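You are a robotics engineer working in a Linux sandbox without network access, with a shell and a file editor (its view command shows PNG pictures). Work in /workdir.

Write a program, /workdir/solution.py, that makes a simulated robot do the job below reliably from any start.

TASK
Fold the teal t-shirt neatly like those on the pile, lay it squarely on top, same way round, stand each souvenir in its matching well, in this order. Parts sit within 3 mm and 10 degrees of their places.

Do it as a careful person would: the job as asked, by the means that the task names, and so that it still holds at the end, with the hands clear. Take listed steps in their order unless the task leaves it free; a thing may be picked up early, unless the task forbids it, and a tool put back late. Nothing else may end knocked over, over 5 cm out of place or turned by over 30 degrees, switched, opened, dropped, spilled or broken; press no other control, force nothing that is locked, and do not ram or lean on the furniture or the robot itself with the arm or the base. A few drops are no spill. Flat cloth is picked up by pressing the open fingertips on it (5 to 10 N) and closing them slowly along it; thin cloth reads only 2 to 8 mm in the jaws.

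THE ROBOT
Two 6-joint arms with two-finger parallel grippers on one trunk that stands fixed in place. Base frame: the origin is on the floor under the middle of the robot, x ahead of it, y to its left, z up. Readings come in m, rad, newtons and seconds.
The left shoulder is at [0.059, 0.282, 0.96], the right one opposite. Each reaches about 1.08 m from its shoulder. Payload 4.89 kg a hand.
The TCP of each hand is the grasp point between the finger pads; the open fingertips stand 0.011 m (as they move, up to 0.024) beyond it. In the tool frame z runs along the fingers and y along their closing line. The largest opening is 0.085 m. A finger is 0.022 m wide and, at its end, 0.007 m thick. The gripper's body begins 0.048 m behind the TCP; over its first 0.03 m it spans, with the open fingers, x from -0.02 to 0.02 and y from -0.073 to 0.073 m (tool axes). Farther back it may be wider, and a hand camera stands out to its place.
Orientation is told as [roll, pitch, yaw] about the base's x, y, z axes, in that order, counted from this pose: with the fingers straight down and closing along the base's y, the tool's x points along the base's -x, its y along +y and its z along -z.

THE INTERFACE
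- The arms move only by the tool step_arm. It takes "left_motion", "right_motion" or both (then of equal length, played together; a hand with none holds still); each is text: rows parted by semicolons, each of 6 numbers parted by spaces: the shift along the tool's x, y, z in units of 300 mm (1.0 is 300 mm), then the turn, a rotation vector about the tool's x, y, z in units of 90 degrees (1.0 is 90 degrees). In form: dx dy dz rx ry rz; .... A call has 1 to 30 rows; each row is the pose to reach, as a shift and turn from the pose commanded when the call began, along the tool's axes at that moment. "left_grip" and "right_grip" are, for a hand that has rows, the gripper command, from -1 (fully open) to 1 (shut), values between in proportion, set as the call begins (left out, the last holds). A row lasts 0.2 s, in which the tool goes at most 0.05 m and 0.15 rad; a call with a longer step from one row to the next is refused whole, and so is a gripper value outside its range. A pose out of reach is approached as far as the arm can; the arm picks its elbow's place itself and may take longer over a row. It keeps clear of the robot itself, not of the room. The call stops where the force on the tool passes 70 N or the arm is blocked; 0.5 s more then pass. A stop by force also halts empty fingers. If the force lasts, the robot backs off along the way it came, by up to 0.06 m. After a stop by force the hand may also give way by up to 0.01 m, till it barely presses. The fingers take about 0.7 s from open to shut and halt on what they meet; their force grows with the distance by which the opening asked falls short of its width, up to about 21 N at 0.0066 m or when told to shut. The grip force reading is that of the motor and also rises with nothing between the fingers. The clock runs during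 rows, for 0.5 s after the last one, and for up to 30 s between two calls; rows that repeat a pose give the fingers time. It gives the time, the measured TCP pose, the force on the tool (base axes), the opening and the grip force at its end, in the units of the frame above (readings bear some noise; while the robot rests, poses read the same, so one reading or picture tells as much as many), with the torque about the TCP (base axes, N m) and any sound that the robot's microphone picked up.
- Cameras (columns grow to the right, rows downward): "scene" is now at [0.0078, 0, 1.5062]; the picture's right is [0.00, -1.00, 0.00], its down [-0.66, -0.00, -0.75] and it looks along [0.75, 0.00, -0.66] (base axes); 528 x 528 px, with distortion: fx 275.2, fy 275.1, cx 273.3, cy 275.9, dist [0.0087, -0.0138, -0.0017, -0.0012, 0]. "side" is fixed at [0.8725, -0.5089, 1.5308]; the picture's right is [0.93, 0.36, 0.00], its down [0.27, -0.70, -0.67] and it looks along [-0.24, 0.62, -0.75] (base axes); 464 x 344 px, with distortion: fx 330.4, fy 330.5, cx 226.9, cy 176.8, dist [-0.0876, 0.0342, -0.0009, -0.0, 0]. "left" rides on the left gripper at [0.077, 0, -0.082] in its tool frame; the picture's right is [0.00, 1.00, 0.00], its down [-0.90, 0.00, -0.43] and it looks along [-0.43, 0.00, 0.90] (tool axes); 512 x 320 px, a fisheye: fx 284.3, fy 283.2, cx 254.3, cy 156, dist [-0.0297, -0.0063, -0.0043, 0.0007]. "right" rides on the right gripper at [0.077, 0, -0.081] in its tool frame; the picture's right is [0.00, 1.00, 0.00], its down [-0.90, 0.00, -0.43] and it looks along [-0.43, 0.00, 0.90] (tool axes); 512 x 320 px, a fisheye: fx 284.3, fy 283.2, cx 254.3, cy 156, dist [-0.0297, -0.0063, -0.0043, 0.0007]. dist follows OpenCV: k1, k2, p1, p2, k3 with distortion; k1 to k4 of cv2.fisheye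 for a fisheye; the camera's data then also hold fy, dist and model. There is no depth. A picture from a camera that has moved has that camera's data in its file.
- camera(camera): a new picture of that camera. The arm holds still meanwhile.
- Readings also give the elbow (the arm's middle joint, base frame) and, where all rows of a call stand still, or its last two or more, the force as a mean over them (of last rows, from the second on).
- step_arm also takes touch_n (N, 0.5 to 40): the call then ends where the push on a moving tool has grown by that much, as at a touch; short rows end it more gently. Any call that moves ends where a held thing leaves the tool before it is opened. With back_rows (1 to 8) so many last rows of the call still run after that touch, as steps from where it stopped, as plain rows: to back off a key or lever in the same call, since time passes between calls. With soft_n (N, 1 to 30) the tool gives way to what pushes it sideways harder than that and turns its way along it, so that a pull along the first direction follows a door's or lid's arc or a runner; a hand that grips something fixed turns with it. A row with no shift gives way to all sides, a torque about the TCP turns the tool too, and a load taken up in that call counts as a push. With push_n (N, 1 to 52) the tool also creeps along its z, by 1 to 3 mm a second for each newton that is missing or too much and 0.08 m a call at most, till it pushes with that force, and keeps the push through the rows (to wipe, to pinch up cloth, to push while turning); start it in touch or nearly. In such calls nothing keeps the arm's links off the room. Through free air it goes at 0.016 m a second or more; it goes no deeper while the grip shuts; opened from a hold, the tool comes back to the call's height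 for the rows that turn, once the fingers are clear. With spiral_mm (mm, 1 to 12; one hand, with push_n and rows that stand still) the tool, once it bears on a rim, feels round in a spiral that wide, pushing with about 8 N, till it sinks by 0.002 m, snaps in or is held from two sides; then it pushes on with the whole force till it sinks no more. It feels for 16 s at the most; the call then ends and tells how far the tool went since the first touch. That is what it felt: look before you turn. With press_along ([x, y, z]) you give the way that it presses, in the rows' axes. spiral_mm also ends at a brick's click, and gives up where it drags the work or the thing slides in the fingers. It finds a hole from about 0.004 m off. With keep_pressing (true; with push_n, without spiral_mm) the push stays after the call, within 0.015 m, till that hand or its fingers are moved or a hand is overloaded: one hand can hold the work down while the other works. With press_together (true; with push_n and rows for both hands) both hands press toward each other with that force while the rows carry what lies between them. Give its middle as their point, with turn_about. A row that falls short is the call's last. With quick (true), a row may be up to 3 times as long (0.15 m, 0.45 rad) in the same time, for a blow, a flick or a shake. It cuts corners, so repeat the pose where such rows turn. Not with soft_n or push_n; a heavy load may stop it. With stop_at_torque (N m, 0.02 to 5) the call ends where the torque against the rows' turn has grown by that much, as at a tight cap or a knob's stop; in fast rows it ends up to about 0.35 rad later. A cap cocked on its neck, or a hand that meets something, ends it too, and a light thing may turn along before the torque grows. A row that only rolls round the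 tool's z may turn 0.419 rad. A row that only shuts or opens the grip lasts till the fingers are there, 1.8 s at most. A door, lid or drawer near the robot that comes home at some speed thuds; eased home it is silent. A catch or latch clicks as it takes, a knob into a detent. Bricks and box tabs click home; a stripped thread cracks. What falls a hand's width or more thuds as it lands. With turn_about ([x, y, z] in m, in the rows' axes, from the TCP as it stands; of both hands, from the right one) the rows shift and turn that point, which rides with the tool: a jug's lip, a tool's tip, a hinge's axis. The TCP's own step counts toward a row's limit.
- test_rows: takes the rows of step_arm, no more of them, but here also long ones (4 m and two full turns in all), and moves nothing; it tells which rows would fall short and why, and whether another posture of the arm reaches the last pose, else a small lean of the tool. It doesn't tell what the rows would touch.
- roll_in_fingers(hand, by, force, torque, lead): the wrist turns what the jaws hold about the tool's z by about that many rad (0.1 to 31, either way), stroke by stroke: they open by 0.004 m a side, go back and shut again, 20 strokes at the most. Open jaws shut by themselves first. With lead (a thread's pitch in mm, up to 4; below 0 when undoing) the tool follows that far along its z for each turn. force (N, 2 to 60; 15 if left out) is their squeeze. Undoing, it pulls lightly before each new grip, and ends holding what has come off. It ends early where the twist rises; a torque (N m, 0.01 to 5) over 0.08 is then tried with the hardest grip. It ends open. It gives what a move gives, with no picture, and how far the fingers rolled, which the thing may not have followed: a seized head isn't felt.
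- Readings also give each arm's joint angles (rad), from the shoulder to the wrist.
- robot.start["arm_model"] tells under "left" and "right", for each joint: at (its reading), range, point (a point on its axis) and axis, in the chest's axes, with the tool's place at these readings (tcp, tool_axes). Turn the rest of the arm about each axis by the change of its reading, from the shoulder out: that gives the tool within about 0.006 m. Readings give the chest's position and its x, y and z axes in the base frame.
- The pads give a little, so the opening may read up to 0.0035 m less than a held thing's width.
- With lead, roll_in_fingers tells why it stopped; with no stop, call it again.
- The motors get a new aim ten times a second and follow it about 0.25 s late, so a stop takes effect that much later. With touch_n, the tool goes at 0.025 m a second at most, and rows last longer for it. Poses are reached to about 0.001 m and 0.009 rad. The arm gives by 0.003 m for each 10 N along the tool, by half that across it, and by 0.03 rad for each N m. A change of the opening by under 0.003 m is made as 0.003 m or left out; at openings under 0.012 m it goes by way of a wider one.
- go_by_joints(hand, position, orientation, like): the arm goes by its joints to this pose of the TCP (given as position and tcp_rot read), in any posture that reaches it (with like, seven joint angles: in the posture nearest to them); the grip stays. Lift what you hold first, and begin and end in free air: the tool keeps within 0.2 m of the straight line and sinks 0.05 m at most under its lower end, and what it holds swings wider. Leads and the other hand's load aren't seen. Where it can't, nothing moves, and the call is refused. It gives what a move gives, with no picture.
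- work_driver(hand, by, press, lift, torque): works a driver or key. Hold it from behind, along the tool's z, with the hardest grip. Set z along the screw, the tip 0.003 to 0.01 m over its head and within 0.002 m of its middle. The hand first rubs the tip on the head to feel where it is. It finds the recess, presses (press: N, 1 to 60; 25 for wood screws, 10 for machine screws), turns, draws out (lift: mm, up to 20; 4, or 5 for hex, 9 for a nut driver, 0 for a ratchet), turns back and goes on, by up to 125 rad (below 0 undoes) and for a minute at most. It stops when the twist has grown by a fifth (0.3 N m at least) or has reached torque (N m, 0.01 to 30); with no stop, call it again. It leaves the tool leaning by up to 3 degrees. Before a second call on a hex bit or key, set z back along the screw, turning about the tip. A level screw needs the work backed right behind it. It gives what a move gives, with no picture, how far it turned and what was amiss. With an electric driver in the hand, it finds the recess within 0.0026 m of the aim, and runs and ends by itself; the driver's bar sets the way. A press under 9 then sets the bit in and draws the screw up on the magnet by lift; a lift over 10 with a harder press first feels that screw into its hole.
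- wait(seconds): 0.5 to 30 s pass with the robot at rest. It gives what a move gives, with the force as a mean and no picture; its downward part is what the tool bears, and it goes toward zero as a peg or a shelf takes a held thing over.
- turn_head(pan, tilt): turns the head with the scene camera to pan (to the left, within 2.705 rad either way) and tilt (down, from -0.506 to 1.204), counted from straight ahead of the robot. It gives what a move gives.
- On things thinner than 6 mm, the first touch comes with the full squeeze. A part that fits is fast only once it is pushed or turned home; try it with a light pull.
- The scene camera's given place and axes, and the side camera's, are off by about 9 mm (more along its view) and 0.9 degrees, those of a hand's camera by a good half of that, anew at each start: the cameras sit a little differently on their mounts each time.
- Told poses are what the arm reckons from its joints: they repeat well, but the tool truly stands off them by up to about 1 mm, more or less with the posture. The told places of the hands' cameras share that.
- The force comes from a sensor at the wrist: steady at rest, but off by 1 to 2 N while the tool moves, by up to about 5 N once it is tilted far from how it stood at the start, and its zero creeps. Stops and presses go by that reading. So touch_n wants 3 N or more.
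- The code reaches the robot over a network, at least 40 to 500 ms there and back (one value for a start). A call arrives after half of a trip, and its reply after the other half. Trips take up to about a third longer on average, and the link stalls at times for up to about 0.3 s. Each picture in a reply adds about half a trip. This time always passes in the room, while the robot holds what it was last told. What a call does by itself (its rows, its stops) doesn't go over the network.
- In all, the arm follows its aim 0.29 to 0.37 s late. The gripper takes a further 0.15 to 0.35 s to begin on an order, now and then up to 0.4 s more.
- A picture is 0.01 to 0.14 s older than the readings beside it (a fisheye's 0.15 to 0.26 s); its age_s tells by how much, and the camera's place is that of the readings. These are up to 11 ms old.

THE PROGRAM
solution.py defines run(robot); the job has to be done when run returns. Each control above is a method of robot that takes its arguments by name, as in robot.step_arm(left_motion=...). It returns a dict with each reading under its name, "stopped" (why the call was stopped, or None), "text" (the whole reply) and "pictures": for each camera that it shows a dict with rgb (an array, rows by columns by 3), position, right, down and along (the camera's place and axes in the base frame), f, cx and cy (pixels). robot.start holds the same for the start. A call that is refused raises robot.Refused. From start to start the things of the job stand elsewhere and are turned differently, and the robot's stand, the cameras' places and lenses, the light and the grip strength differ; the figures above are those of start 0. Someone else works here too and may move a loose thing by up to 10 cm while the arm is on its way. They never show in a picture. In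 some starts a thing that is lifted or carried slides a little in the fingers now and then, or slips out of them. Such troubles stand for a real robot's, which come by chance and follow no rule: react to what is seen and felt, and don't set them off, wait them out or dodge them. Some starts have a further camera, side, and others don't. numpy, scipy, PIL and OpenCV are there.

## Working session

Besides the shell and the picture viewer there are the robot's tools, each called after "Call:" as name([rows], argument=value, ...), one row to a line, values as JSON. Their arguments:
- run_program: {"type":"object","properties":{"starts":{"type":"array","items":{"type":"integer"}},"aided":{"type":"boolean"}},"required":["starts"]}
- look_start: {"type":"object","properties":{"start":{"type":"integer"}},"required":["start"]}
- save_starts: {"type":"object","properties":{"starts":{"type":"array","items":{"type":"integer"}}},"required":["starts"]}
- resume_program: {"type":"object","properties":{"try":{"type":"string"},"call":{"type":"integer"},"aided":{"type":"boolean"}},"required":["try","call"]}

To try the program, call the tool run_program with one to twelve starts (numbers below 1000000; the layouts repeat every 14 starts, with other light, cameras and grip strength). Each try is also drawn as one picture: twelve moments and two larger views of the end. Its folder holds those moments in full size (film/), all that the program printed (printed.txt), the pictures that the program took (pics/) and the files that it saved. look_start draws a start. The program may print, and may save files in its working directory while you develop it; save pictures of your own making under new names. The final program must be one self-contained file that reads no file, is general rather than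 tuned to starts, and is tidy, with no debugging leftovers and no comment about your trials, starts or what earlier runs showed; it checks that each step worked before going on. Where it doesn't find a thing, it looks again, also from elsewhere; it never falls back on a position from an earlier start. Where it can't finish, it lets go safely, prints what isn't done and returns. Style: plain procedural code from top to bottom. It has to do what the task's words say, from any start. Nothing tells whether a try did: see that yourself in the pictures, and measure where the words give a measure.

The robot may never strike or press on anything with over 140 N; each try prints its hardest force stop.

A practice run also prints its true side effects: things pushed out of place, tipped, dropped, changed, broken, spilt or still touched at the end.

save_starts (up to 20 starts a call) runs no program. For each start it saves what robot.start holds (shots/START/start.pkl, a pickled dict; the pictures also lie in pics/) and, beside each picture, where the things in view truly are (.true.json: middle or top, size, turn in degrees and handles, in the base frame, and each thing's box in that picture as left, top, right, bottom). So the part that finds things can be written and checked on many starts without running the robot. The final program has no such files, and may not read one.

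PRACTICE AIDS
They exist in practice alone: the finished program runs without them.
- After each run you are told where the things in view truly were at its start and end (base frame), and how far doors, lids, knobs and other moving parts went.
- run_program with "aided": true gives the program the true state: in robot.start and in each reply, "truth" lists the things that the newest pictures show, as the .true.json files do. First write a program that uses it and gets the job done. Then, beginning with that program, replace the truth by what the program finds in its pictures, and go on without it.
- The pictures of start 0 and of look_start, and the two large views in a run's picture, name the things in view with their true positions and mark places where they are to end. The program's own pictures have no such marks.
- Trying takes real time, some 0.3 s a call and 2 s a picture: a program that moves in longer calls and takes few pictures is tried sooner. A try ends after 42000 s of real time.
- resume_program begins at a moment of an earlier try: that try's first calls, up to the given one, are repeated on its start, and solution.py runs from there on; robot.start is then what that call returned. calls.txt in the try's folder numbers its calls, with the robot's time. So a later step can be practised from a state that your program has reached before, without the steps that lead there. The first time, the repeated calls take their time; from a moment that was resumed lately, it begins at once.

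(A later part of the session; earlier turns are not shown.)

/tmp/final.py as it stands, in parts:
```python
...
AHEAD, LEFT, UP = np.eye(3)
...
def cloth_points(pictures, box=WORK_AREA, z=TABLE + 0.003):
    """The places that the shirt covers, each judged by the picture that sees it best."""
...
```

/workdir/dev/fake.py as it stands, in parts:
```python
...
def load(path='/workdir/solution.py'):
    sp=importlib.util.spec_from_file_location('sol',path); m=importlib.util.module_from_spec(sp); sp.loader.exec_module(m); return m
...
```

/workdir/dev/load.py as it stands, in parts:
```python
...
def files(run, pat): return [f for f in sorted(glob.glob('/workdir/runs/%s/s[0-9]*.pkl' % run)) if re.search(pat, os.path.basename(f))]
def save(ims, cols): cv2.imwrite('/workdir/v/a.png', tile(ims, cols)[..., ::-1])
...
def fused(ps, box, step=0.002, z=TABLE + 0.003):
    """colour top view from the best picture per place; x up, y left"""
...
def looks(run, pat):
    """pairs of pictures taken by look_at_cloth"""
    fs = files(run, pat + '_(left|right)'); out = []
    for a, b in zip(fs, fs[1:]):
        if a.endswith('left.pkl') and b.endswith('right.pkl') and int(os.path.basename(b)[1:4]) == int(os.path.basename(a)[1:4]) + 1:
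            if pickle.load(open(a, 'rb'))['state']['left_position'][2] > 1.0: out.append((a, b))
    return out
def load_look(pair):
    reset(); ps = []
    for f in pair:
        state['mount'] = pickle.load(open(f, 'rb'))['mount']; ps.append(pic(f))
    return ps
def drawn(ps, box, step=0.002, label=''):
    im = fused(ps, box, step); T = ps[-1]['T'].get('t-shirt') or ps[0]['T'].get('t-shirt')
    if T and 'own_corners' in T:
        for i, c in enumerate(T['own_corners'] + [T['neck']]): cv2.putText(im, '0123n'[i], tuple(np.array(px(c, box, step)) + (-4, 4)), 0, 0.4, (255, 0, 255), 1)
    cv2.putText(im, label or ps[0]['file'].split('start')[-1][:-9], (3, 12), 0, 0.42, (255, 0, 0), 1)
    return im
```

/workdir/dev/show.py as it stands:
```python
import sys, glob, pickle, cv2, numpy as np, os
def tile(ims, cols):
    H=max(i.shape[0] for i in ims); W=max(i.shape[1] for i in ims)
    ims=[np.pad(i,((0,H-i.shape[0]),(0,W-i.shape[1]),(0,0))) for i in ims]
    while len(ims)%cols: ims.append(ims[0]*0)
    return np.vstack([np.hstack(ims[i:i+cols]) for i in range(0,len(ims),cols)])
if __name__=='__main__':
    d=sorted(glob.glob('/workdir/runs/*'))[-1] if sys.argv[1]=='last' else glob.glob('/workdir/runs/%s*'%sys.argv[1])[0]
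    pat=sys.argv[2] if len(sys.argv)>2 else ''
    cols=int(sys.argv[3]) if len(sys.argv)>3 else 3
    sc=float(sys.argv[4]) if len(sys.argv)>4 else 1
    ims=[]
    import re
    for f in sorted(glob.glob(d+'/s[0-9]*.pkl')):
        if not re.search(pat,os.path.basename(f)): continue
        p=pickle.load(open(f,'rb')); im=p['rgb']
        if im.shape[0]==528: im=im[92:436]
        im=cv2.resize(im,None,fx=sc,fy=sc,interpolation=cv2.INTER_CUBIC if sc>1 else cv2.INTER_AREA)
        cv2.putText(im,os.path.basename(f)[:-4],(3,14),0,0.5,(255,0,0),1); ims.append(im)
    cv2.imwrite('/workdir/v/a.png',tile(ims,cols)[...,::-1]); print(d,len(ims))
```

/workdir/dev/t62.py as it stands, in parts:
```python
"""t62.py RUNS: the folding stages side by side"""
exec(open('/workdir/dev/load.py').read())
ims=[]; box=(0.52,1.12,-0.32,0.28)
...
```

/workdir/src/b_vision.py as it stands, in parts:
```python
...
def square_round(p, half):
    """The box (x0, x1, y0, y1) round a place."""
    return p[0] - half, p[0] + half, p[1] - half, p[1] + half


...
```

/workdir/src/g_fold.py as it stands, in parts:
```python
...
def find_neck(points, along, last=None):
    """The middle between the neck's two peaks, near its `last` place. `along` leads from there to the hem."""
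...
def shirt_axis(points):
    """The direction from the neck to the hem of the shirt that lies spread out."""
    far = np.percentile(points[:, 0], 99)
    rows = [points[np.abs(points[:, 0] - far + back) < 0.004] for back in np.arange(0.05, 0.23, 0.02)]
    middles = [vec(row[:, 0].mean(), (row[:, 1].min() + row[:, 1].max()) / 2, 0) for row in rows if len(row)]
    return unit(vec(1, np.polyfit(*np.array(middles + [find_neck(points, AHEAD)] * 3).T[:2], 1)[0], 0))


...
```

View /workdir/v/a.png

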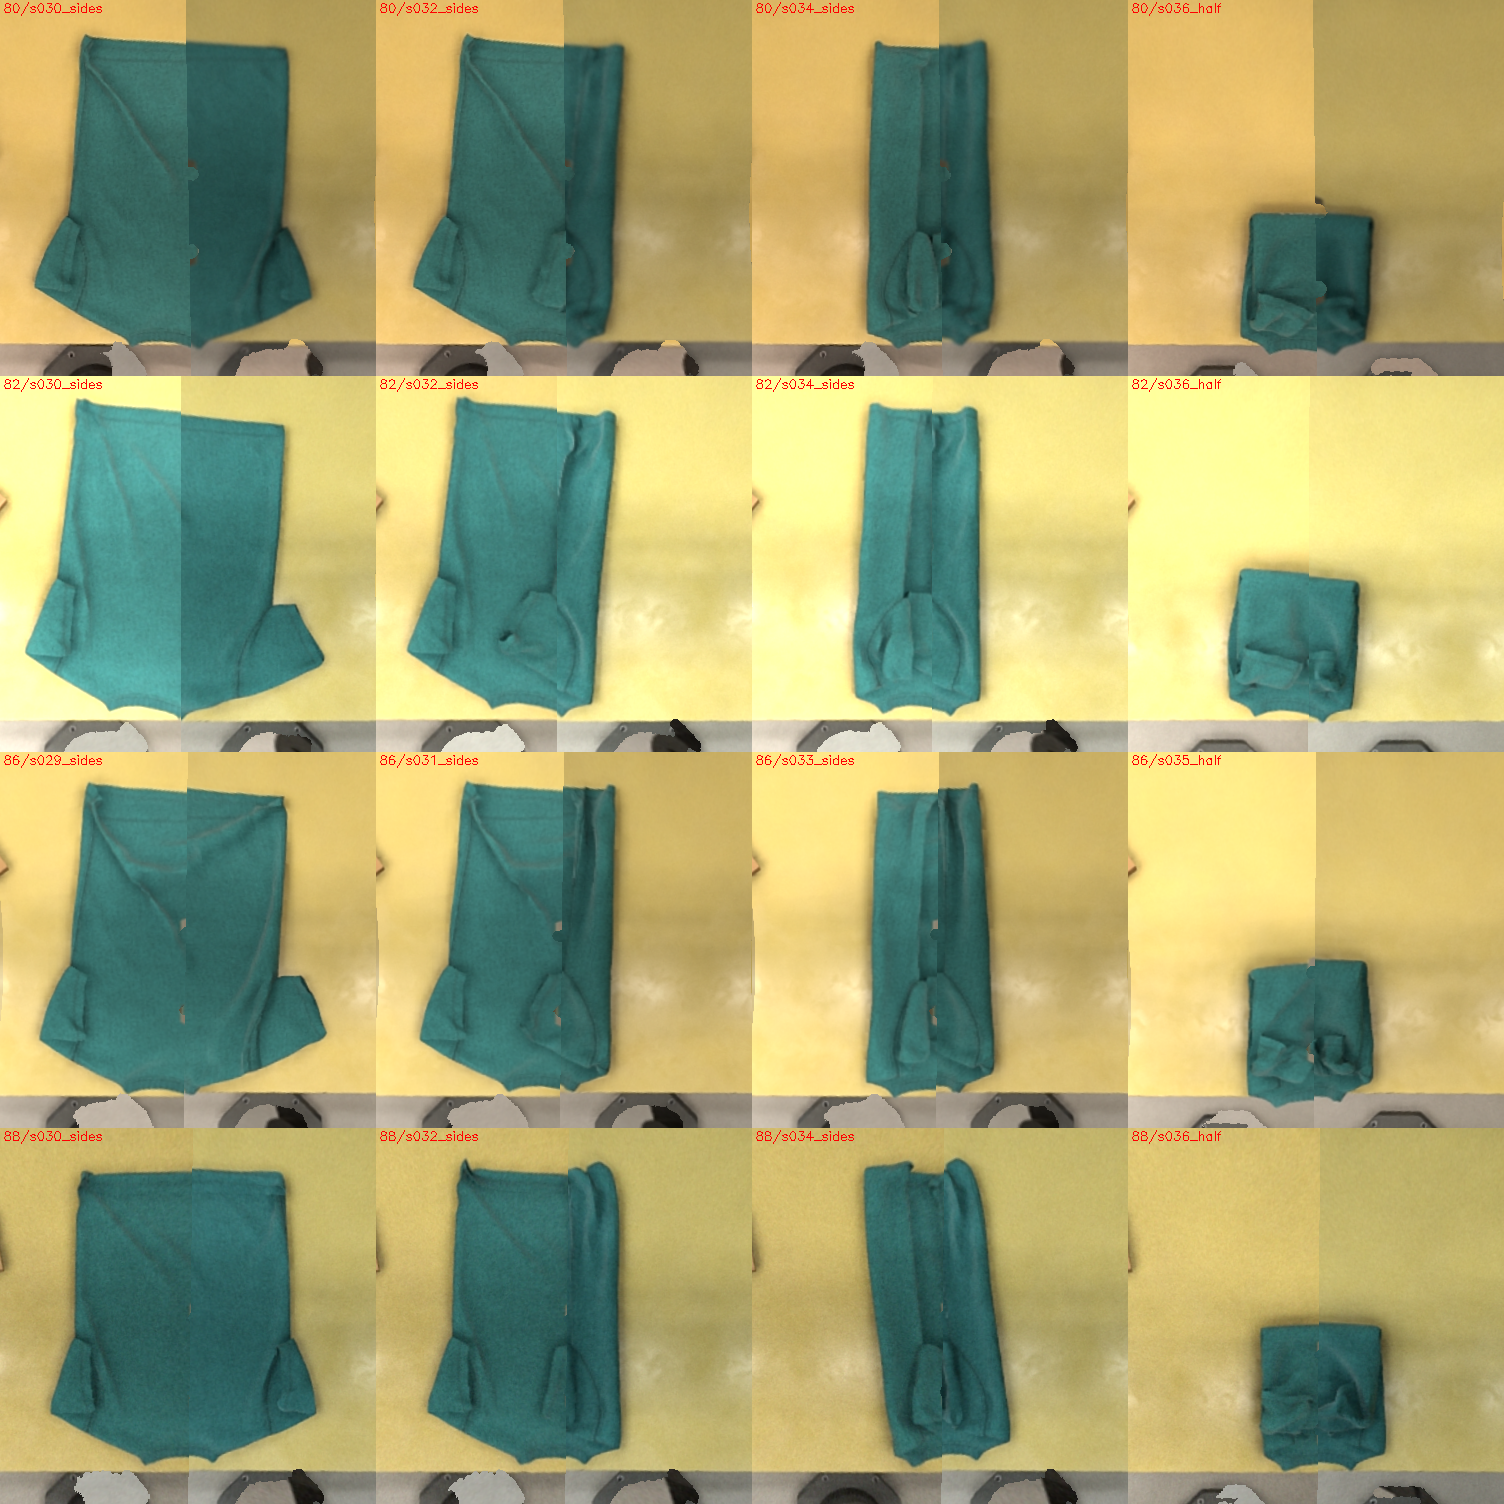

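```bash
cd /workdir; cat > dev/t63.py <<'E'
"""t63.py RUNS: spread, hem close-ups and the first sides look"""
exec(open('/workdir/dev/load.py').read())
ims=[]; box=(0.52,1.12,-0.32,0.28)
for run in sys.argv[1].split(','):
    ims.append(drawn(load_look(looks(run,'spread')[-1]),box,0.0016))
    for f in files(run,'hem_')[-2:]:
        p=load_look([f])[0]; t=p['tool'][0]+p['tool'][1][:,2]*0.06
        im=fused([p],square_round(t,0.075),0.0004); cv2.putText(im,os.path.basename(f),(3,12),0,0.42,(255,0,0),1); ims.append(im[:375,:375])
    ims.append(drawn(load_look(looks(run,'sides')[0]),box,0.0016))
save(ims,4)
E
python3 dev/t63.py 032_start79,032_start83,032_start84,032_start85
```

```text
(no output)
```

View /workdir/v/a.png

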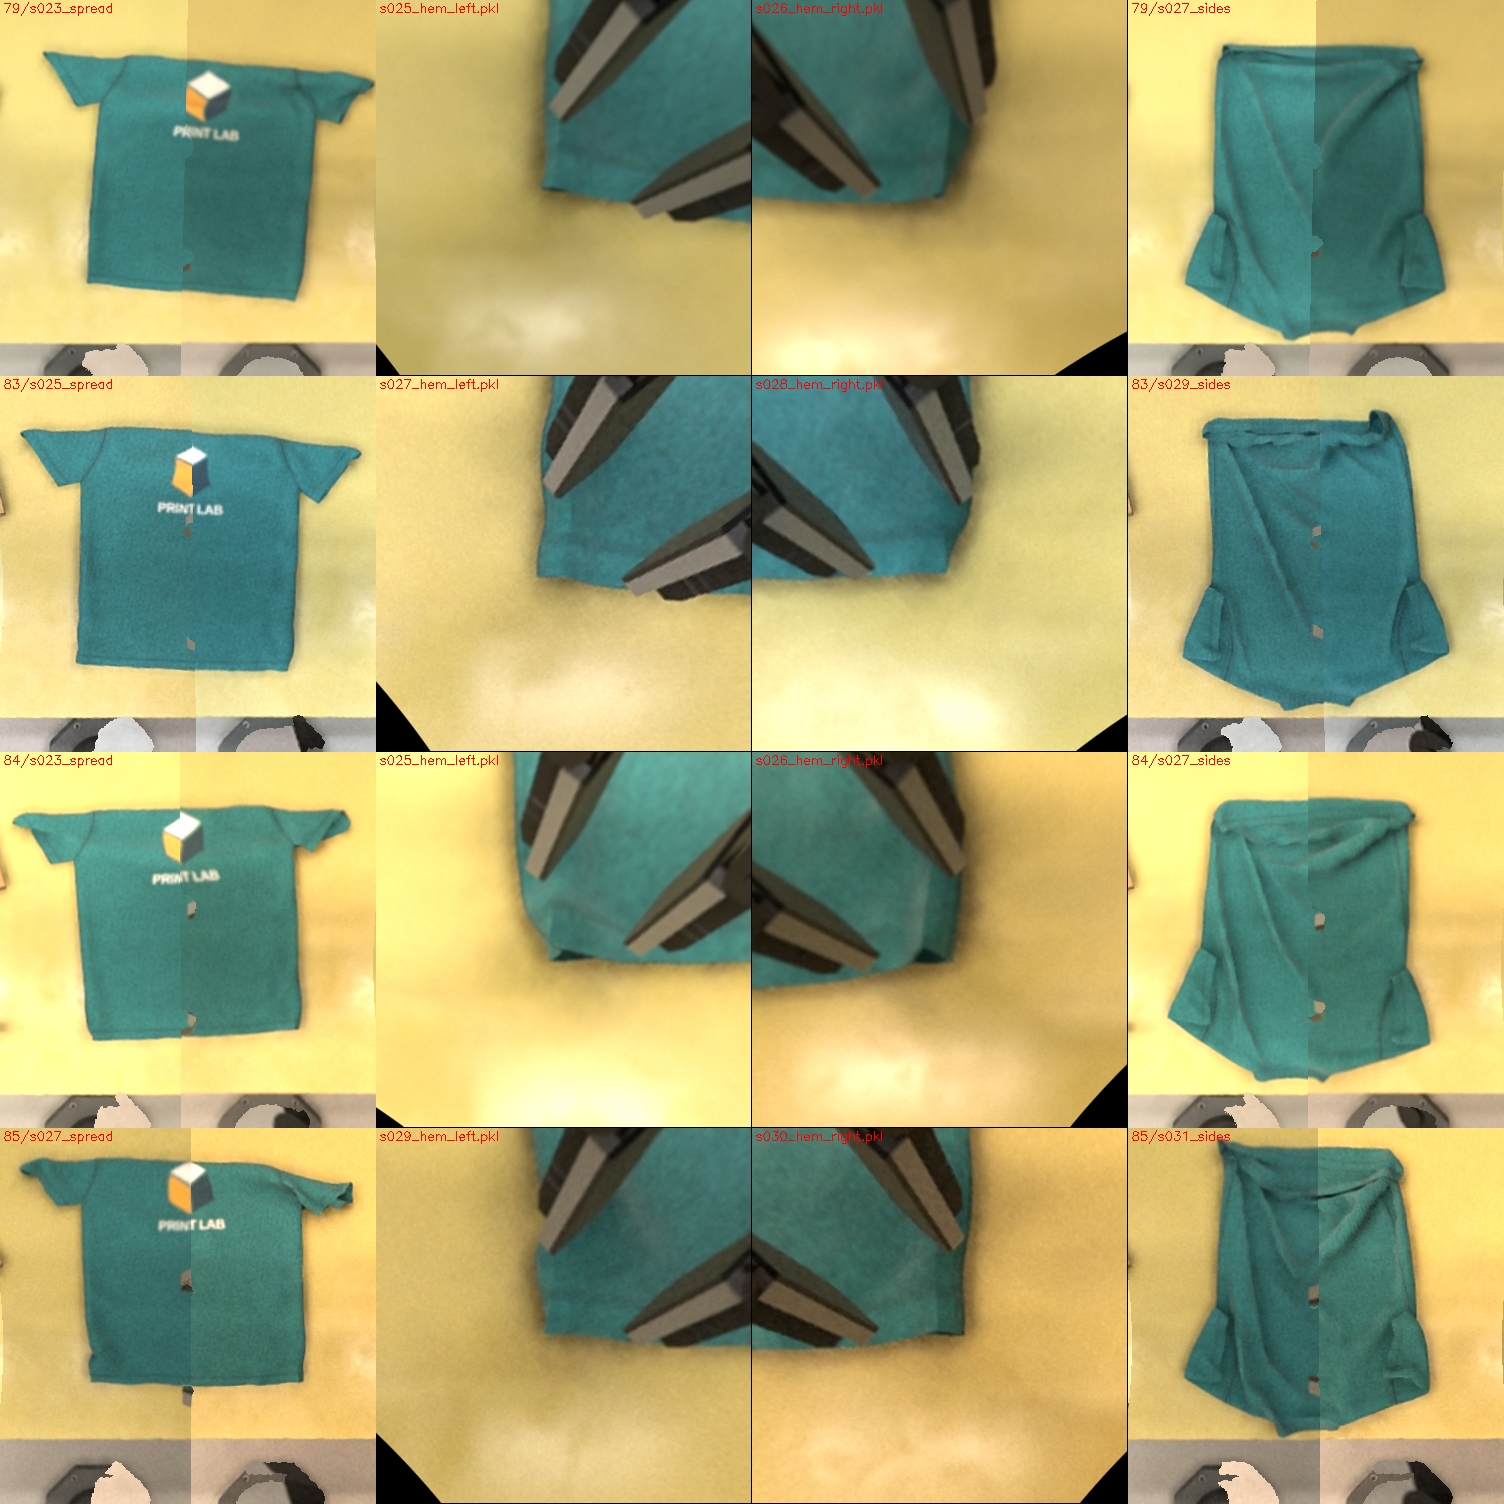

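```bash
cd /workdir; ls runs/032_start79 | head -80 | tr '\n' ' '; echo; sed -n 1,400p runs/032_start79/calls.txt | cut -c1-170 | sed -n 95,150p; cat dev/convert.py
```

```text
calls.txt film film.png pics printed.txt s001_ready_left.pkl s002_ready_right.pkl s003_ready_left.pkl s004_ready_right.pkl s005_ready_left.pkl s006_clear_left.pkl s007_clear_left.pkl s008_clear_left.pkl s009_clear_left.pkl s010_clear_left.pkl s011_clear_left.pkl s012_clear_left.pkl s013_clear_left.pkl s014_clear_left.pkl s015_clear_left.pkl s016_rope_left.pkl s017_rope_right.pkl s018_rope_right.pkl s019_rope_left.pkl s020_rope_right.pkl s021_rope_left.pkl s022_rope_right.pkl s023_spread_left.pkl s024_spread_right.pkl s025_hem_left.pkl s026_hem_right.pkl s027_sides_left.pkl s028_sides_right.pkl s029_sides_left.pkl s030_sides_right.pkl s031_sides_left.pkl s032_sides_right.pkl s033_half_left.pkl s034_half_right.pkl s035_fetch_right.pkl s036_fetch_right.pkl s037_fetch_right.pkl s038_result_right.pkl s039_return_right.pkl s040_return_right.pkl s041_seat-_left.pkl s042_seat-_left.pkl s043_seat-_left.pkl s044_seat-_left.pkl s045_seat-_left.pkl s046_seat-_left.pkl s047_seat-_left.pkl s048_seat-_left.pkl s049_seat-_left.pkl s050_seat-_left.pkl s051_seat-_left.pkl s052_seat-_left.pkl s053_seat-_left.pkl s054_seat-_left.pkl s055_seat-_left.pkl s056_seat-_left.pkl s057_seat-_left.pkl s058_seat-_left.pkl s059_seat-_left.pkl s060_seat-_left.pkl s061_seat-_left.pkl solution.py 
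95 159.2 s step_arm
96 159.2 s camera
97 159.4 s camera
98 161.6 s step_arm
99 161.7 s camera
100 161.9 s camera
101 163.5 s step_arm
102 164.7 s step_arm
103 170.9 s step_arm
104 172.6 s step_arm
105 174.6 s step_arm
106 177.2 s step_arm
107 179.3 s step_arm
108 182.3 s step_arm
109 186.7 s step_arm
110 188.5 s step_arm
111 189.7 s step_arm
112 192.2 s step_arm
113 192.3 s camera
114 192.4 s camera
115 195.6 s step_arm
116 197.8 s step_arm
117 199.3 s step_arm
118 200.5 s step_arm
119 202.5 s step_arm
120 203.5 s step_arm
121 206.6 s step_arm
122 208.4 s step_arm
123 209.6 s step_arm
124 211.0 s step_arm
125 213.6 s step_arm
126 213.6 s camera
127 213.8 s camera
128 216.5 s step_arm
129 218.6 s step_arm
130 220.2 s step_arm
131 221.4 s step_arm
132 222.6 s step_arm
133 225.6 s step_arm
134 226.5 s step_arm
135 229.1 s step_arm
136 230.9 s step_arm
137 232.1 s step_arm
138 233.7 s step_arm
139 236.2 s step_arm
140 236.3 s camera
141 236.4 s camera
142 239.1 s step_arm
143 240.7 s step_arm
144 241.8 s step_arm
145 244.8 s step_arm
146 246.0 s step_arm
147 250.5 s step_arm
148 252.1 s step_arm
149 253.3 s step_arm
150 255.4 s step_arm
"""convert.py RUNS: turn pics/ of a final-build try into the dev pkl files (tags guessed from the poses)"""
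exec(open('/workdir/dev/load.py').read())
REF={}
for h,n in (('left','s001'),('right','s002')):
    p=pickle.load(open(glob.glob('/workdir/runs/024_start30/%s*'%n)[0],'rb')); t,R=tool_of(p['state'],h)
    REF[h]=R.T@(p['position']-t), R.T@np.c_[p['right'],p['down'],p['along']]
for r in sys.argv[1].split(','):
  for d in sorted(glob.glob('/workdir/runs/'+r)):
    for f in glob.glob(d+'/s[0-9]*.pkl'): os.remove(f)
    L=[]
    for f in sorted(glob.glob(d+'/pics/*.json')):
        n,cam=os.path.basename(f)[:-5].split('_')[:2]
        if int(n)==0 or cam not in HANDS or f.endswith('true.json'): continue
        p={k:np.array(v) if isinstance(v,list) else v for k,v in json.load(open(f)).items()}; p['rgb']=cv2.imread(f[:-5]+'.png')[...,::-1].copy()
        R=Rotation.from_matrix(np.c_[p['right'],p['down'],p['along']]@REF[cam][1].T).as_matrix(); t=p['position']-R@REF[cam][0]
        p['state']={cam+'_position':list(t),cam+'_tcp_rot':list(Rotation.from_matrix(R@FINGERS_DOWN).as_euler('xyz')),cam+'_grip_width':0.0852}; p['truth']=[]
        L.append((int(n),cam,p,t,R))
    reset(); mount={cam:mount_error(prepared(cam,dict(p),(t,R)),0.0852)[0] for n,cam,p,t,R in L[:2]}
    tag='ready'; look=lambda e:abs(e[3][2]-1.07)<0.012 and abs(abs(bearing(e[4][:,0]))-np.pi/2)<0.05; seen=[]
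    for i,e in enumerate(L):
        n,cam,p,t,R=e
        if i>3:
            first=look(e) and cam=='left'
            if tag=='ready' and t[2]<0.95: tag='clear'
            if first and abs(t[1]-0.05)<0.01: tag='rope'; k=0
            elif first and abs(t[0]-0.72)<0.01: tag='half'
            elif first and tag in('rope','spread','hem'):
                k+=1; hem=k>2 and L[i-1][3][0]<0.8 and L[i-2][3][0]<0.8 and dist(L[i-1][3],L[i-2][3])<0.4
                tag='rope' if k==1 else 'sides' if hem else 'spread'
            elif tag=='spread' and not look(e): tag='hem'
            elif tag=='half' and not look(e): tag='fetch'
            elif tag=='fetch' and n-L[i-1][0]>=11: tag='result'
            elif tag=='result': tag='return'
            elif tag=='return' and (cam=='left' or t[2]<0.95): tag='seat-'
        seen.append(tag); p['mount']=mount if i>1 else {}
        pickle.dump(p,open('%s/s%03d_%s_%s.pkl'%(d,i+1,tag,cam),'wb'))
    print(os.path.basename(d),' '.join('%s%d'%(t,len(list(g))) for t,g in __import__('itertools').groupby(seen)))
```

```bash
cd /workdir; cat > dev/t64.py <<'E'
"""t64.py RUNS: the hem after the lay-down"""
exec(open('/workdir/dev/load.py').read())
ims=[]
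for r in sys.argv[1].split(','):
  for d in sorted(glob.glob('/workdir/runs/'+r),key=lambda d:(d.split('_start')[0],int(d.split('start')[-1]))):
    run=os.path.basename(d); ls=looks(run,'sides')
    if not ls: continue
    ps=load_look(ls[0]); pts=cloth_points(ps); far=np.percentile(pts[:,0],99)
    along=shirt_axis(pts); neck=find_neck(pts,along); up=(pts-neck)@along
    mid=up[np.abs((pts-neck)@np.cross(UP,along))<0.05].max()
    ims.append(drawn(ps,(far-0.1,far+0.03,-0.21,0.17),0.00125,'%s len %.3f mid %.3f'%(run,up.max(),mid)))
save(ims,5)
E
python3 dev/t64.py '024_*,025_*,026_*,030_*,032_*'
```

```text
(no output)
```

View /workdir/v/a.png

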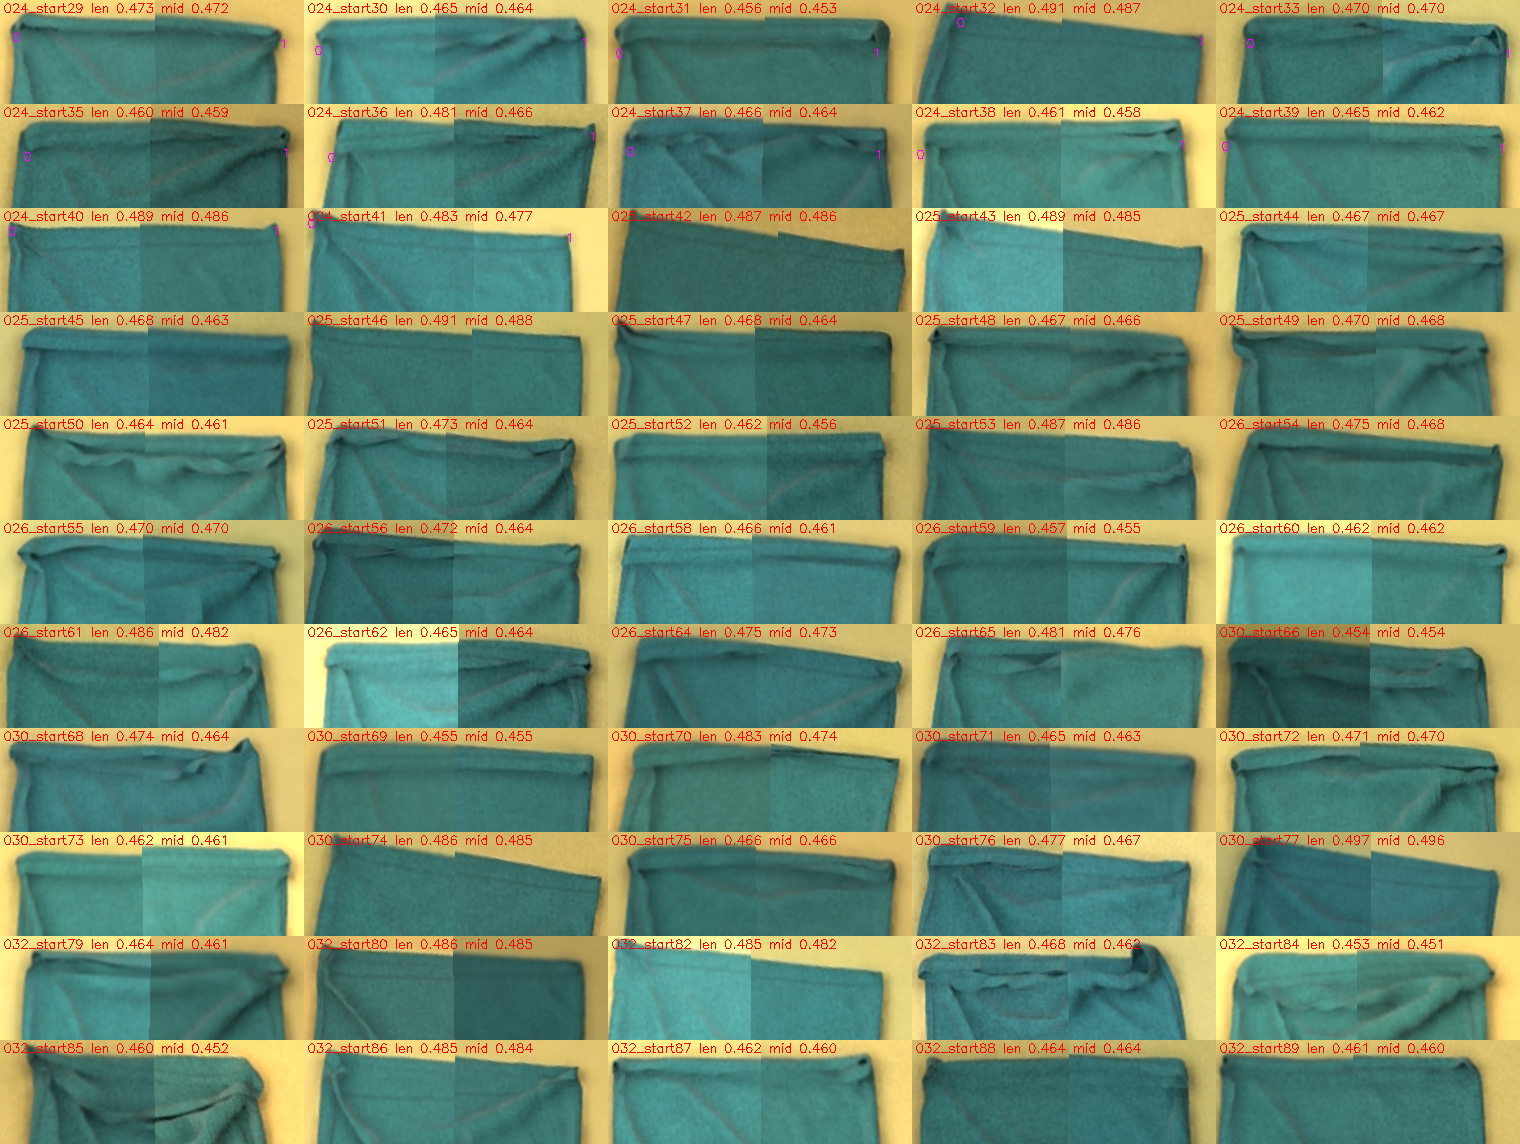

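```bash
cd /workdir; ls runs/024_start33 | grep -v pkl; for s in 32 40 41 29 31 38 39 30 33 35 36 37; do echo "== $s"; awk '/TAG laydown|laydown/{exit} {print}' runs/024_start$s/log.txt | tail -14 | grep -E "taut|closed|lifted|press" | cut -c1-200 | tail -6; done
```

```text
calls.txt
film.png
log.txt
printed.txt
solution.py
== 32
[191.1|1921] taut 0.5428 [0.3, -1.4, -0.6] [0.9, 1.9, 0.1] 0.0042 0.003
[210.5|2413] press [5.6, 5.1] [-0.7, -0.7]
[217.0|2692] closed {'left': (0.0034, 6.2, 19.8), 'right': (0.0023, 7.2, 6.9)}
[218.2|2749] lifted {'left': 0.0034, 'right': 0.0023}
[223.2|2971] before taut 0.2987 [0.4, 1.1, -0.9] [0.6, 0.1, -0.5]
[225.7|3045] taut 0.3469 [0.7, -1.1, -1.1] [0.1, 2.3, 0.2] 0.003 0.0023
== 40
[190.0|2612] press [4.5, 6.6] [-0.7, -0.7]
[191.3|2659] press [7.1, 6.2] [-1.75, -1.015]
[197.5|2942] closed {'left': (0.0035, 8.4, 8.3), 'right': (0.0029, 7.0, 4.9)}
[198.5|2982] lifted {'left': 0.0035, 'right': 0.0029}
[203.1|3131] before taut 0.3037 [-0.4, -0.7, -4.8] [-0.7, 0.1, -0.4]
[205.4|3205] taut 0.3575 [-0.3, -3.2, -4.7] [-0.8, 3.0, 0.6] 0.0035 0.0029
== 41
[171.4|2496] press [3.6, 6.0] [-0.7, -0.7]
[172.5|2544] press [5.6, 6.1] [-2.065, -1.225]
[178.5|2826] closed {'left': (0.0035, 7.7, 15.9), 'right': (0.0024, 9.0, 8.7)}
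[179.4|2873] lifted {'left': 0.0035, 'right': 0.002}
[183.7|3033] before taut 0.2909 [-1.0, -0.5, 0.2] [-1.0, -0.8, -1.0]
[185.9|3097] taut 0.3481 [-0.9, -2.4, 0.4] [-1.3, 0.8, -0.5] 0.0035 0.002
== 29
[250.0|3113] press [3.9, 5.8] [-0.7, -0.7]
[251.5|3173] press [6.5, 6.1] [-1.96, -1.295]
[258.0|3451] closed {'left': (0.0039, 7.8, 5.5), 'right': (0.0031, 8.3, 5.0)}
[259.3|3500] lifted {'left': 0.0039, 'right': 0.0028}
[264.4|3660] before taut 0.2924 [-0.3, 0.2, -0.1] [0.5, -2.1, -1.7]
[267.0|3748] taut 0.35 [-1.5, -1.2, 0.4] [0.3, -0.3, -1.7] 0.0039 0.0028
== 31
[196.5|2155] taut 0.5442 [-1.0, -2.5, 1.3] [-0.2, 2.9, -0.5] 0.0036 0.0028
[216.5|2622] press [5.6, 5.2] [-0.7, -0.7]
[218.9|2742] closed {'left': (0.0028, 6.9, 44.8), 'right': (0.002, 7.5, 45.0)}
[220.3|2819] lifted {'left': 0.0028, 'right': 0.002}
[225.4|3000] before taut 0.3022 [-1.0, 0.6, 2.5] [0.3, 0.4, -0.9]
[227.9|3064] taut 0.3543 [-1.1, -2.0, 2.9] [0.6, 3.2, 0.3] 0.0028 0.002
== 38
[189.0|2238] press [5.8, 4.4] [-0.7, -0.7]
[190.2|2285] press [6.9, 6.3] [-1.295, -1.785]
[196.3|2586] closed {'left': (0.0028, 9.2, 11.0), 'right': (0.0031, 8.9, 5.3)}
[197.3|2629] lifted {'left': 0.0028, 'right': 0.0028}
[201.9|2809] before taut 0.2967 [0.8, -1.0, 0.3] [0.5, -0.5, 1.2]
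[204.0|2895] taut 0.36 [1.2, -3.6, -0.2] [0.8, 2.2, 1.9] 0.0028 0.0028
== 39
[232.1|2469] press [4.4, 5.1] [-0.7, -0.7]
[233.4|2525] press [6.6, 7.2] [-1.785, -1.54]
[239.7|2780] closed {'left': (0.0037, 6.9, 11.3), 'right': (0.0028, 8.7, 5.7)}
[240.8|2834] lifted {'left': 0.0037, 'right': 0.0028}
[245.7|3000] before taut 0.3066 [0.7, 0.6, 1.6] [-1.1, -4.4, -2.6]
[248.1|3072] taut 0.3587 [0.1, -1.9, 1.5] [-1.7, -1.9, -2.7] 0.0037 0.0028
== 30
[172.1|2231] press [4.0, 6.5] [-0.7, -0.7]
[173.2|2274] press [5.7, 6.4] [-1.925, -1.05]
[179.3|2547] closed {'left': (0.0036, 8.2, 9.1), 'right': (0.0031, 9.3, 4.1)}
[180.9|2615] lifted {'left': 0.0031, 'right': 0.0021}
[185.3|2790] before taut 0.292 [-1.3, 0.0, 1.2] [-2.9, 2.3, 0.2]
[187.5|2872] taut 0.3496 [-1.3, -1.7, 0.2] [-2.6, 4.7, 0.3] 0.0031 0.0021
== 33
[159.7|1720] taut 0.5405 [-0.4, -1.4, -1.0] [-0.2, 3.1, -0.8] 0.0032 0.0035
[176.4|2179] press [7.1, 5.3] [-0.7, -0.7]
[178.4|2273] closed {'left': (0.0032, 7.7, 20.8), 'right': (0.0023, 7.3, 20.9)}
[179.4|2319] lifted {'left': 0.0032, 'right': 0.0023}
[184.2|2505] before taut 0.3021 [-0.8, 1.5, -0.8] [0.7, 0.4, -1.8]
[186.4|2595] taut 0.3521 [-1.2, -1.1, -0.9] [0.3, 3.1, -0.8] 0.0032 0.0023
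== 35
[176.5|2266] taut 0.5088 [-1.2, -2.8, -1.8] [0.2, 1.5, -0.3] 0.0036 0.0028
[192.9|3091] press [5.1, 5.4] [-0.7, -0.7]
[199.1|3356] closed {'left': (0.0032, 6.0, 15.1), 'right': (0.0028, 6.9, 9.3)}
[200.1|3394] lifted {'left': 0.0032, 'right': 0.0028}
[204.6|3544] before taut 0.2923 [-1.6, -0.5, -1.4] [-0.9, -0.8, -0.5]
[206.8|3613] taut 0.3471 [-0.9, -1.9, -1.3] [-0.3, 1.6, -0.9] 0.0032 0.0028
== 36
[160.8|2353] press [4.8, 5.9] [-0.7, -0.7]
[161.9|2391] press [5.3, 6.9] [-1.645, -1.26]
[168.0|2658] closed {'left': (0.0032, 6.8, 33.1), 'right': (0.0029, 9.3, 8.9)}
[169.1|2701] lifted {'left': 0.0032, 'right': 0.0025}
[174.3|2894] before taut 0.2941 [-0.5, 0.2, -1.2] [0.8, -0.3, 1.3]
[176.5|2979] taut 0.3484 [-0.1, -1.4, -1.8] [0.7, 1.7, 1.6] 0.0032 0.0025
== 37
[196.1|2823] press [4.3, 4.7] [-0.7, -0.7]
[197.4|2880] press [6.9, 6.4] [-1.82, -1.68]
[203.8|3136] closed {'left': (0.004, 8.2, 13.2), 'right': (0.0024, 8.7, 7.5)}
[204.9|3185] lifted {'left': 0.004, 'right': 0.0024}
[210.0|3349] before taut 0.2968 [0.5, -1.0, -0.8] [0.1, 1.0, -1.3]
[212.2|3408] taut 0.34 [0.9, -2.6, -0.9] [-0.2, 2.9, -1.0] 0.004 0.0024
```

```bash
cd /workdir; cat src/z_dev.py dev/main_full.py dev/build.sh dev/final.sh
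```

```text
# ---------------------------------------------------------------- dev hooks
import pickle, time, traceback
DEV = dict(n=0, tag='', truth={}, t0=time.time())
def log(*a):
    with open('log.txt', 'a') as f: print('[%.1f|%d]' % (state['reading']['t'], time.time() - DEV['t0']), *[np.round(x, 4).tolist() if isinstance(x, (np.ndarray, float, np.floating)) else x for x in a], file=f)
def tag(t):
    DEV['tag'] = t; log('==', t)
def check_reply(r, paths, done):
    keys = ('_mean force', '_position', '_tcp_rot', '_force', '_torque', '_width', '_joint', '_elbow', 'chest', 'head pan', 'joints allow')
    nt = [l for l in r['text'].split('\n') if not (any(k in l[:26] for k in keys) or l.startswith('t: '))]
    for h, p in paths.items():
        e, a = np.linalg.norm(measured(h)[0] - p[-1][0]), angle_between(measured(h)[1], p[-1][1])
        if done and (e > 0.005 or a > 0.04): log('   off', h, e, a, force(h))
    if nt or r['stopped'] or not done: log('   !!', done, (r['stopped'] or '')[:90], [x[:170] for x in nt if x != r['stopped']])
_call = call
def call(control, **arguments):
    r = _call(control, **arguments)
    if control == 'camera':
        DEV['last'] = r.get('truth') or []
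        DEV['truth'].update({(t['name'].split()[-1] if 'folded' not in t['name'] else 'pile'): t for t in DEV['last'][::-1]})
    return r
def keep(camera, picture):
    DEV['n'] += 1
    pickle.dump(dict(picture, truth=DEV['last'], mount=dict(state['mount']), state={k: v for k, v in state['reading'].items() if k not in ('pictures', 'truth', 'text', 'arm_model')}), open('s%03d_%s_%s.pkl' % (DEV['n'], DEV['tag'], camera), 'wb'))
def compare(name):
    t = DEV['truth'].get(name); w = state[name]['where'] if name in SOUVENIRS else state[name]
    extra = ['misfit %.2f' % (state[name]['misfit'] * 1000), '' if state[name]['rest'] is UPRIGHT else 'LYING'] if name in SOUVENIRS else []
    if t and name == 'pile': t = max([x for x in DEV['last'] if 'folded' in x['name']] or [t], key=lambda x: x['centre'][2])
    if t: log('  see', name, w, 'err', np.round((w[:2] - t['centre'][:2]) * 1000, 1), round(float(np.degrees(wrap(w[2] - np.radians(t.get('yaw', 0)), np.pi / 2))), 1), 'tilt', t.get('tilt'), *extra)
    else: log('  see', name, w, *extra)
def inspect(hand, name):
    photo(hand); t, s = DEV['truth'].get(name), DEV['truth'].get('stand')
    if t and s:
        w = placed(vec(*SOUVENIRS[name]['well'], 0), vec(*s['centre'][:2], np.radians(s['yaw'])), 0)
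        log('  true', name, np.array(t['centre']) - w, t.get('yaw'), s['yaw'], 'tilt', t.get('tilt'), 'in tool', measured(hand)[1].T @ (t['centre'] - measured(hand)[0]))
def views(t, hands=False):
    old = DEV['tag']; DEV['tag'] = old + '-' + t
    photo('scene'); s = DEV['truth'].get('t-shirt') or {}
    if hands: photo('left'); photo('right')
    if DEV.get('side', True):
        try: photo('side')
        except Exception: DEV['side'] = False
    log('  view', t, {k: v for k, v in s.items() if k in ('own_corners', 'neck', 'size', 'centre', 'top_z', 'lies_open', 'yaw')})
    DEV['tag'] = old
def true_corner(p):
    s = DEV['truth'].get('t-shirt')
    if s and 'own_corners' in s:
        C = np.array(s['own_corners']); i = int(np.argmin(np.hypot(*(C[:, :2] - p[:2]).T))); log('  nearest corner', i, C[i] - p)
_run = run
def run(robot):
    try:
        _run(robot); print('t', state['reading']['t'], state['seated'])
    except Exception as e:
        log(traceback.format_exc()); print('CRASH', DEV['tag'], repr(e))
#!/bin/bash
# dev/build.sh MAIN : dev build
cd /workdir; cat src/[a-y]_*.py src/z_dev.py "$@" > solution.py; python3 -c "import ast;ast.parse(open('/workdir/solution.py').read())"
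#!/bin/bash
# final build: no dev lines, no hooks
cd /workdir; cat src/[a-y]_*.py | grep -v '#D$' | python3 -c "
import sys,re
s=sys.stdin.read(); s=re.sub(r'\n+(# -{20,})',r'\n\n\n\1',s); s=re.sub(r'\n{4,}','\n\n\n',s); sys.stdout.write(s.rstrip()+'\n')" > ${1:-solution.py}
python3 -c "import ast;ast.parse(open('${1:-solution.py}').read())"
```

```bash
cd /workdir; cat > dev/t65.py <<'E'
"""t65.py RUNS: durations of the calls before the first sides look"""
exec(open('/workdir/dev/load.py').read())
for r in sys.argv[1].split(','):
  for d in sorted(glob.glob('/workdir/runs/'+r),key=lambda d:(d.split('_start')[0],int(d.split('start')[-1]))):
    run=os.path.basename(d); ls=looks(run,'sides')
    if not ls: continue
    C=[l.split() for l in open(d+'/calls.txt') if l[0].isdigit()]
    cams=[i for i,c in enumerate(C) if c[-1]=='camera']
    k=cams[int(os.path.basename(ls[0][0])[1:4])-1]
    j=max(i for i in cams if i<k)
    T=np.array([float(c[1]) for c in C[j:k]])
    pts=cloth_points(load_look(ls[0])); far=np.percentile(pts[:,0],99); row=pts[np.abs(pts[:,0]-far+0.04)<0.01]
    print(run,'call',C[j][0],np.diff(T).round(1),'width %.3f  %.3f..%.3f'%(np.ptp(row[:,1]),row[:,1].min(),row[:,1].max()))
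E
python3 dev/t65.py '024_*,025_*,026_*,030_*,032_*'
```

```text
024_start29 call 122 [2.1 1.5 6.5 1.3 2.3 2.8 2.6 3.1 4.7 2.1 1.4 2.9] width 0.324  -0.172..0.152
024_start30 call 109 [1.5 1.1 6.1 1.6 1.9 2.5 2.2 2.9 4.5 1.5 1.3 2.5] width 0.330  -0.180..0.150
024_start31 call 110 [2.1 2.4 1.4 2.3 2.8 2.5 3.3 4.7 1.9 1.4 2.9] width 0.328  -0.178..0.150
024_start32 call 111 [1.9 6.5 1.2 2.2 2.8 2.5 3.2 4.8 2.2 1.4 2.8] width 0.340  -0.192..0.148
024_start33 call 109 [1.6 2.  1.  2.2 2.6 2.2 3.  4.3 1.8 1.2 2.5] width 0.328  -0.194..0.134
024_start35 call 118 [1.6 6.2 1.  1.9 2.6 2.2 2.9 4.4 1.5 1.2 2.5] width 0.334  -0.188..0.146
024_start36 call 100 [1.6 1.1 6.1 1.1 2.7 2.5 2.2 3.8 4.3 1.7 1.3 2.4] width 0.324  -0.190..0.134
024_start37 call 108 [1.9 1.3 6.4 1.1 2.2 2.9 2.2 3.1 4.8 1.9 1.3 2.8] width 0.326  -0.178..0.148
024_start38 call 120 [1.6 1.2 6.1 1.  2.  2.6 2.1 3.  4.5 2.  1.2 2.5] width 0.320  -0.170..0.150
024_start39 call 125 [1.8 1.3 6.3 1.1 2.2 2.7 2.4 3.1 4.7 1.8 1.5 2.7] width 0.340  -0.186..0.154
024_start40 call 111 [1.7 1.3 6.2 1.  1.9 2.7 2.3 3.  4.6 1.6 1.2 2.6] width 0.338  -0.182..0.156
024_start41 call 110 [1.5 1.1 6.  0.9 1.8 2.5 2.2 2.9 4.4 1.6 1.2 2.4] width 0.324  -0.164..0.160
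025_start42 call 101 [1.8 1.2 2.  1.  2.  2.6 2.2 3.  4.4 1.8 1.2 2.6] width 0.352  -0.200..0.152
025_start43 call 124 [1.5 1.1 6.1 1.1 1.9 2.6 2.1 2.7 4.3 1.5 1.2 2.6] width 0.342  -0.192..0.150
025_start44 call 142 [1.5 1.1 6.1 0.9 1.9 2.5 2.2 2.9 4.3 1.7 1.1 2.5] width 0.326  -0.188..0.138
025_start45 call 130 [1.6 1.2 6.1 0.9 1.9 2.4 2.4 2.9 4.3 1.7 1.1 2.5] width 0.330  -0.190..0.140
025_start46 call 111 [1.7 6.1 0.9 2.2 2.6 1.9 2.9 4.4 1.5 1.3 2.5] width 0.336  -0.178..0.158
025_start47 call 110 [1.7 6.3 1.  2.1 2.6 2.5 3.  4.6 1.9 1.2 2.7] width 0.336  -0.182..0.154
025_start48 call 115 [1.9 6.2 1.1 2.  2.6 2.  3.  4.6 1.9 1.2 2.6] width 0.322  -0.176..0.146
025_start49 call 109 [1.7 6.1 1.7 2.  2.6 2.3 3.  4.4 1.8 1.2 2.6] width 0.304  -0.170..0.134
025_start50 call 100 [1.6 1.1 6.1 0.8 1.9 2.5 2.2 2.9 4.3 1.7 1.1 2.5] width 0.322  -0.186..0.136
025_start51 call 98 [1.7 1.1 6.1 1.  2.2 2.6 2.1 3.  4.5 1.7 1.1 2.6] width 0.314  -0.166..0.148
025_start52 call 111 [1.7 6.2 1.7 2.  2.6 2.2 3.  4.4 1.8 1.2 2.6] width 0.330  -0.172..0.158
025_start53 call 125 [1.6 6.2 1.  2.4 2.5 2.2 3.  4.4 1.9 1.2 2.6] width 0.330  -0.182..0.148
026_start54 call 137 [2.2 6.6 1.4 2.6 2.9 2.5 3.4 4.8 2.2 1.6 3. ] width 0.330  -0.186..0.144
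026_start55 call 108 [1.7 6.2 1.  2.  2.7 2.1 3.  4.5 1.6 1.2 2.7] width 0.312  -0.174..0.138
026_start56 call 100 [1.8 6.4 1.3 2.1 2.8 2.2 3.3 4.5 2.  1.5 2.7] width 0.332  -0.172..0.160
026_start58 call 118 [2.  1.3 6.3 1.3 2.4 2.9 2.3 3.2 4.6 1.9 1.6 2.7] width 0.340  -0.190..0.150
026_start59 call 109 [1.8 1.3 6.3 1.  2.2 2.6 2.2 3.  4.7 1.9 1.3 2.7] width 0.326  -0.174..0.152
026_start60 call 126 [2.4 6.1 1.  2.8 2.6 2.5 2.9 5.3 1.9 1.2 2.9] width 0.338  -0.188..0.150
026_start61 call 109 [1.8 1.4 6.3 1.1 2.1 2.7 2.4 3.2 4.5 1.9 1.4 2.7] width 0.320  -0.160..0.160
026_start62 call 172 [1.6 6.2 0.9 2.2 2.5 2.3 2.9 4.4 1.7 1.1 2.6] width 0.322  -0.184..0.138
026_start64 call 100 [1.6 1.1 6.2 0.9 2.3 2.5 2.3 3.  4.5 1.8 1.1 2.6] width 0.334  -0.196..0.138
026_start65 call 99 [1.6 6.3 1.  2.  2.6 2.6 3.  4.7 1.8 1.2 2.6] width 0.326  -0.190..0.136
030_start66 call 111 [1.6 1.9 0.9 1.9 2.6 2.1 3.  4.3 1.8 1.1 2.5] width 0.316  -0.168..0.148
030_start68 call 111 [1.9 1.3 6.4 1.2 2.1 2.8 2.7 3.2 4.6 1.9 1.4 2.8] width 0.304  -0.156..0.148
030_start69 call 109 [1.7 6.2 1.  2.  2.6 2.2 3.  4.4 1.8 1.4 2.6] width 0.338  -0.188..0.150
030_start70 call 101 [1.7 1.2 6.2 1.  2.  2.7 2.3 3.  4.6 2.  1.2 2.6] width 0.330  -0.192..0.138
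030_start71 call 180 [1.8 6.4 1.1 2.1 2.8 2.3 3.  4.7 1.9 1.4 2.7] width 0.338  -0.180..0.158
030_start72 call 112 [2.  1.4 6.3 1.2 2.1 2.8 2.5 3.1 4.7 1.8 1.5 2.8] width 0.322  -0.178..0.144
030_start73 call 110 [2.2 1.6 6.6 2.  2.3 3.  2.7 3.4 4.8 2.2 1.6 3. ] width 0.332  -0.188..0.144
030_start74 call 111 [1.6 6.1 0.9 2.1 2.5 2.3 3.  4.3 1.7 1.1 2.6] width 0.344  -0.198..0.146
030_start75 call 111 [1.5 6.1 0.9 2.3 2.5 2.2 2.9 4.3 1.7 1.2 2.5] width 0.328  -0.186..0.142
030_start76 call 110 [1.7 1.2 2.  1.1 2.  2.6 2.1 3.  4.4 1.9 1.2 2.7] width 0.326  -0.176..0.150
030_start77 call 119 [1.6 1.1 6.2 1.  1.9 2.6 2.1 3.  4.3 1.8 1.1 2.6] width 0.332  -0.184..0.148
032_start79 call 100 [1.6 1.2 6.2 1.7 2.  2.6 2.1 3.  4.4 1.8 1.2 2.5] width 0.320  -0.182..0.138
032_start80 call 111 [1.8 1.2 2.1 1.1 2.1 2.6 2.4 3.2 4.5 1.9 1.4 2.7] width 0.328  -0.178..0.150
032_start82 call 111 [1.9 6.4 1.1 2.2 2.8 2.3 3.1 4.5 2.  1.4 2.7] width 0.336  -0.174..0.162
032_start83 call 109 [1.7 6.2 1.  1.9 2.6 2.2 3.  4.4 1.6 1.1 2.6] width 0.316  -0.164..0.152
032_start84 call 98 [2.  1.3 6.3 1.9 2.2 2.7 2.  3.1 4.6 1.7 1.4 2.7] width 0.308  -0.164..0.144
032_start85 call 122 [1.8 6.2 1.  2.1 2.6 1.6 2.9 4.4 1.8 1.2 2.6] width 0.276  -0.152..0.124
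032_start86 call 110 [1.9 2.2 1.2 2.2 2.8 2.4 3.2 4.6 2.  1.3 2.8] width 0.322  -0.176..0.146
032_start87 call 120 [1.7 6.3 1.  2.  2.7 2.4 3.  4.4 1.9 1.2 2.6] width 0.326  -0.164..0.162
032_start88 call 112 [1.8 1.2 6.2 1.  2.1 2.7 2.2 3.  5.3 2.4 1.3 2.6] width 0.328  -0.174..0.154
032_start89 call 117 [1.7 1.1 6.1 1.  2.  2.6 2.4 2.9 4.3 1.8 1.2 2.6] width 0.326  -0.164..0.162
```

```bash
cd /workdir; cat > dev/t66.py <<'E'
"""t66.py RUN: all two-hand looks"""
exec(open('/workdir/dev/load.py').read())
ims=[]; box=(0.5,1.14,-0.42,0.42)
for run in sys.argv[1].split(','):
    for pair in looks(run,sys.argv[2] if len(sys.argv)>2 else '.')[:20]: ims.append(drawn(load_look(pair),box,0.0028))
save(ims,5)
E
python3 dev/t66.py 032_start78; cat runs/032_start78/printed.txt
```

```text
Not done: the shirt; the shirt stays tangled
Not done: the tower; cannot find the tower
```

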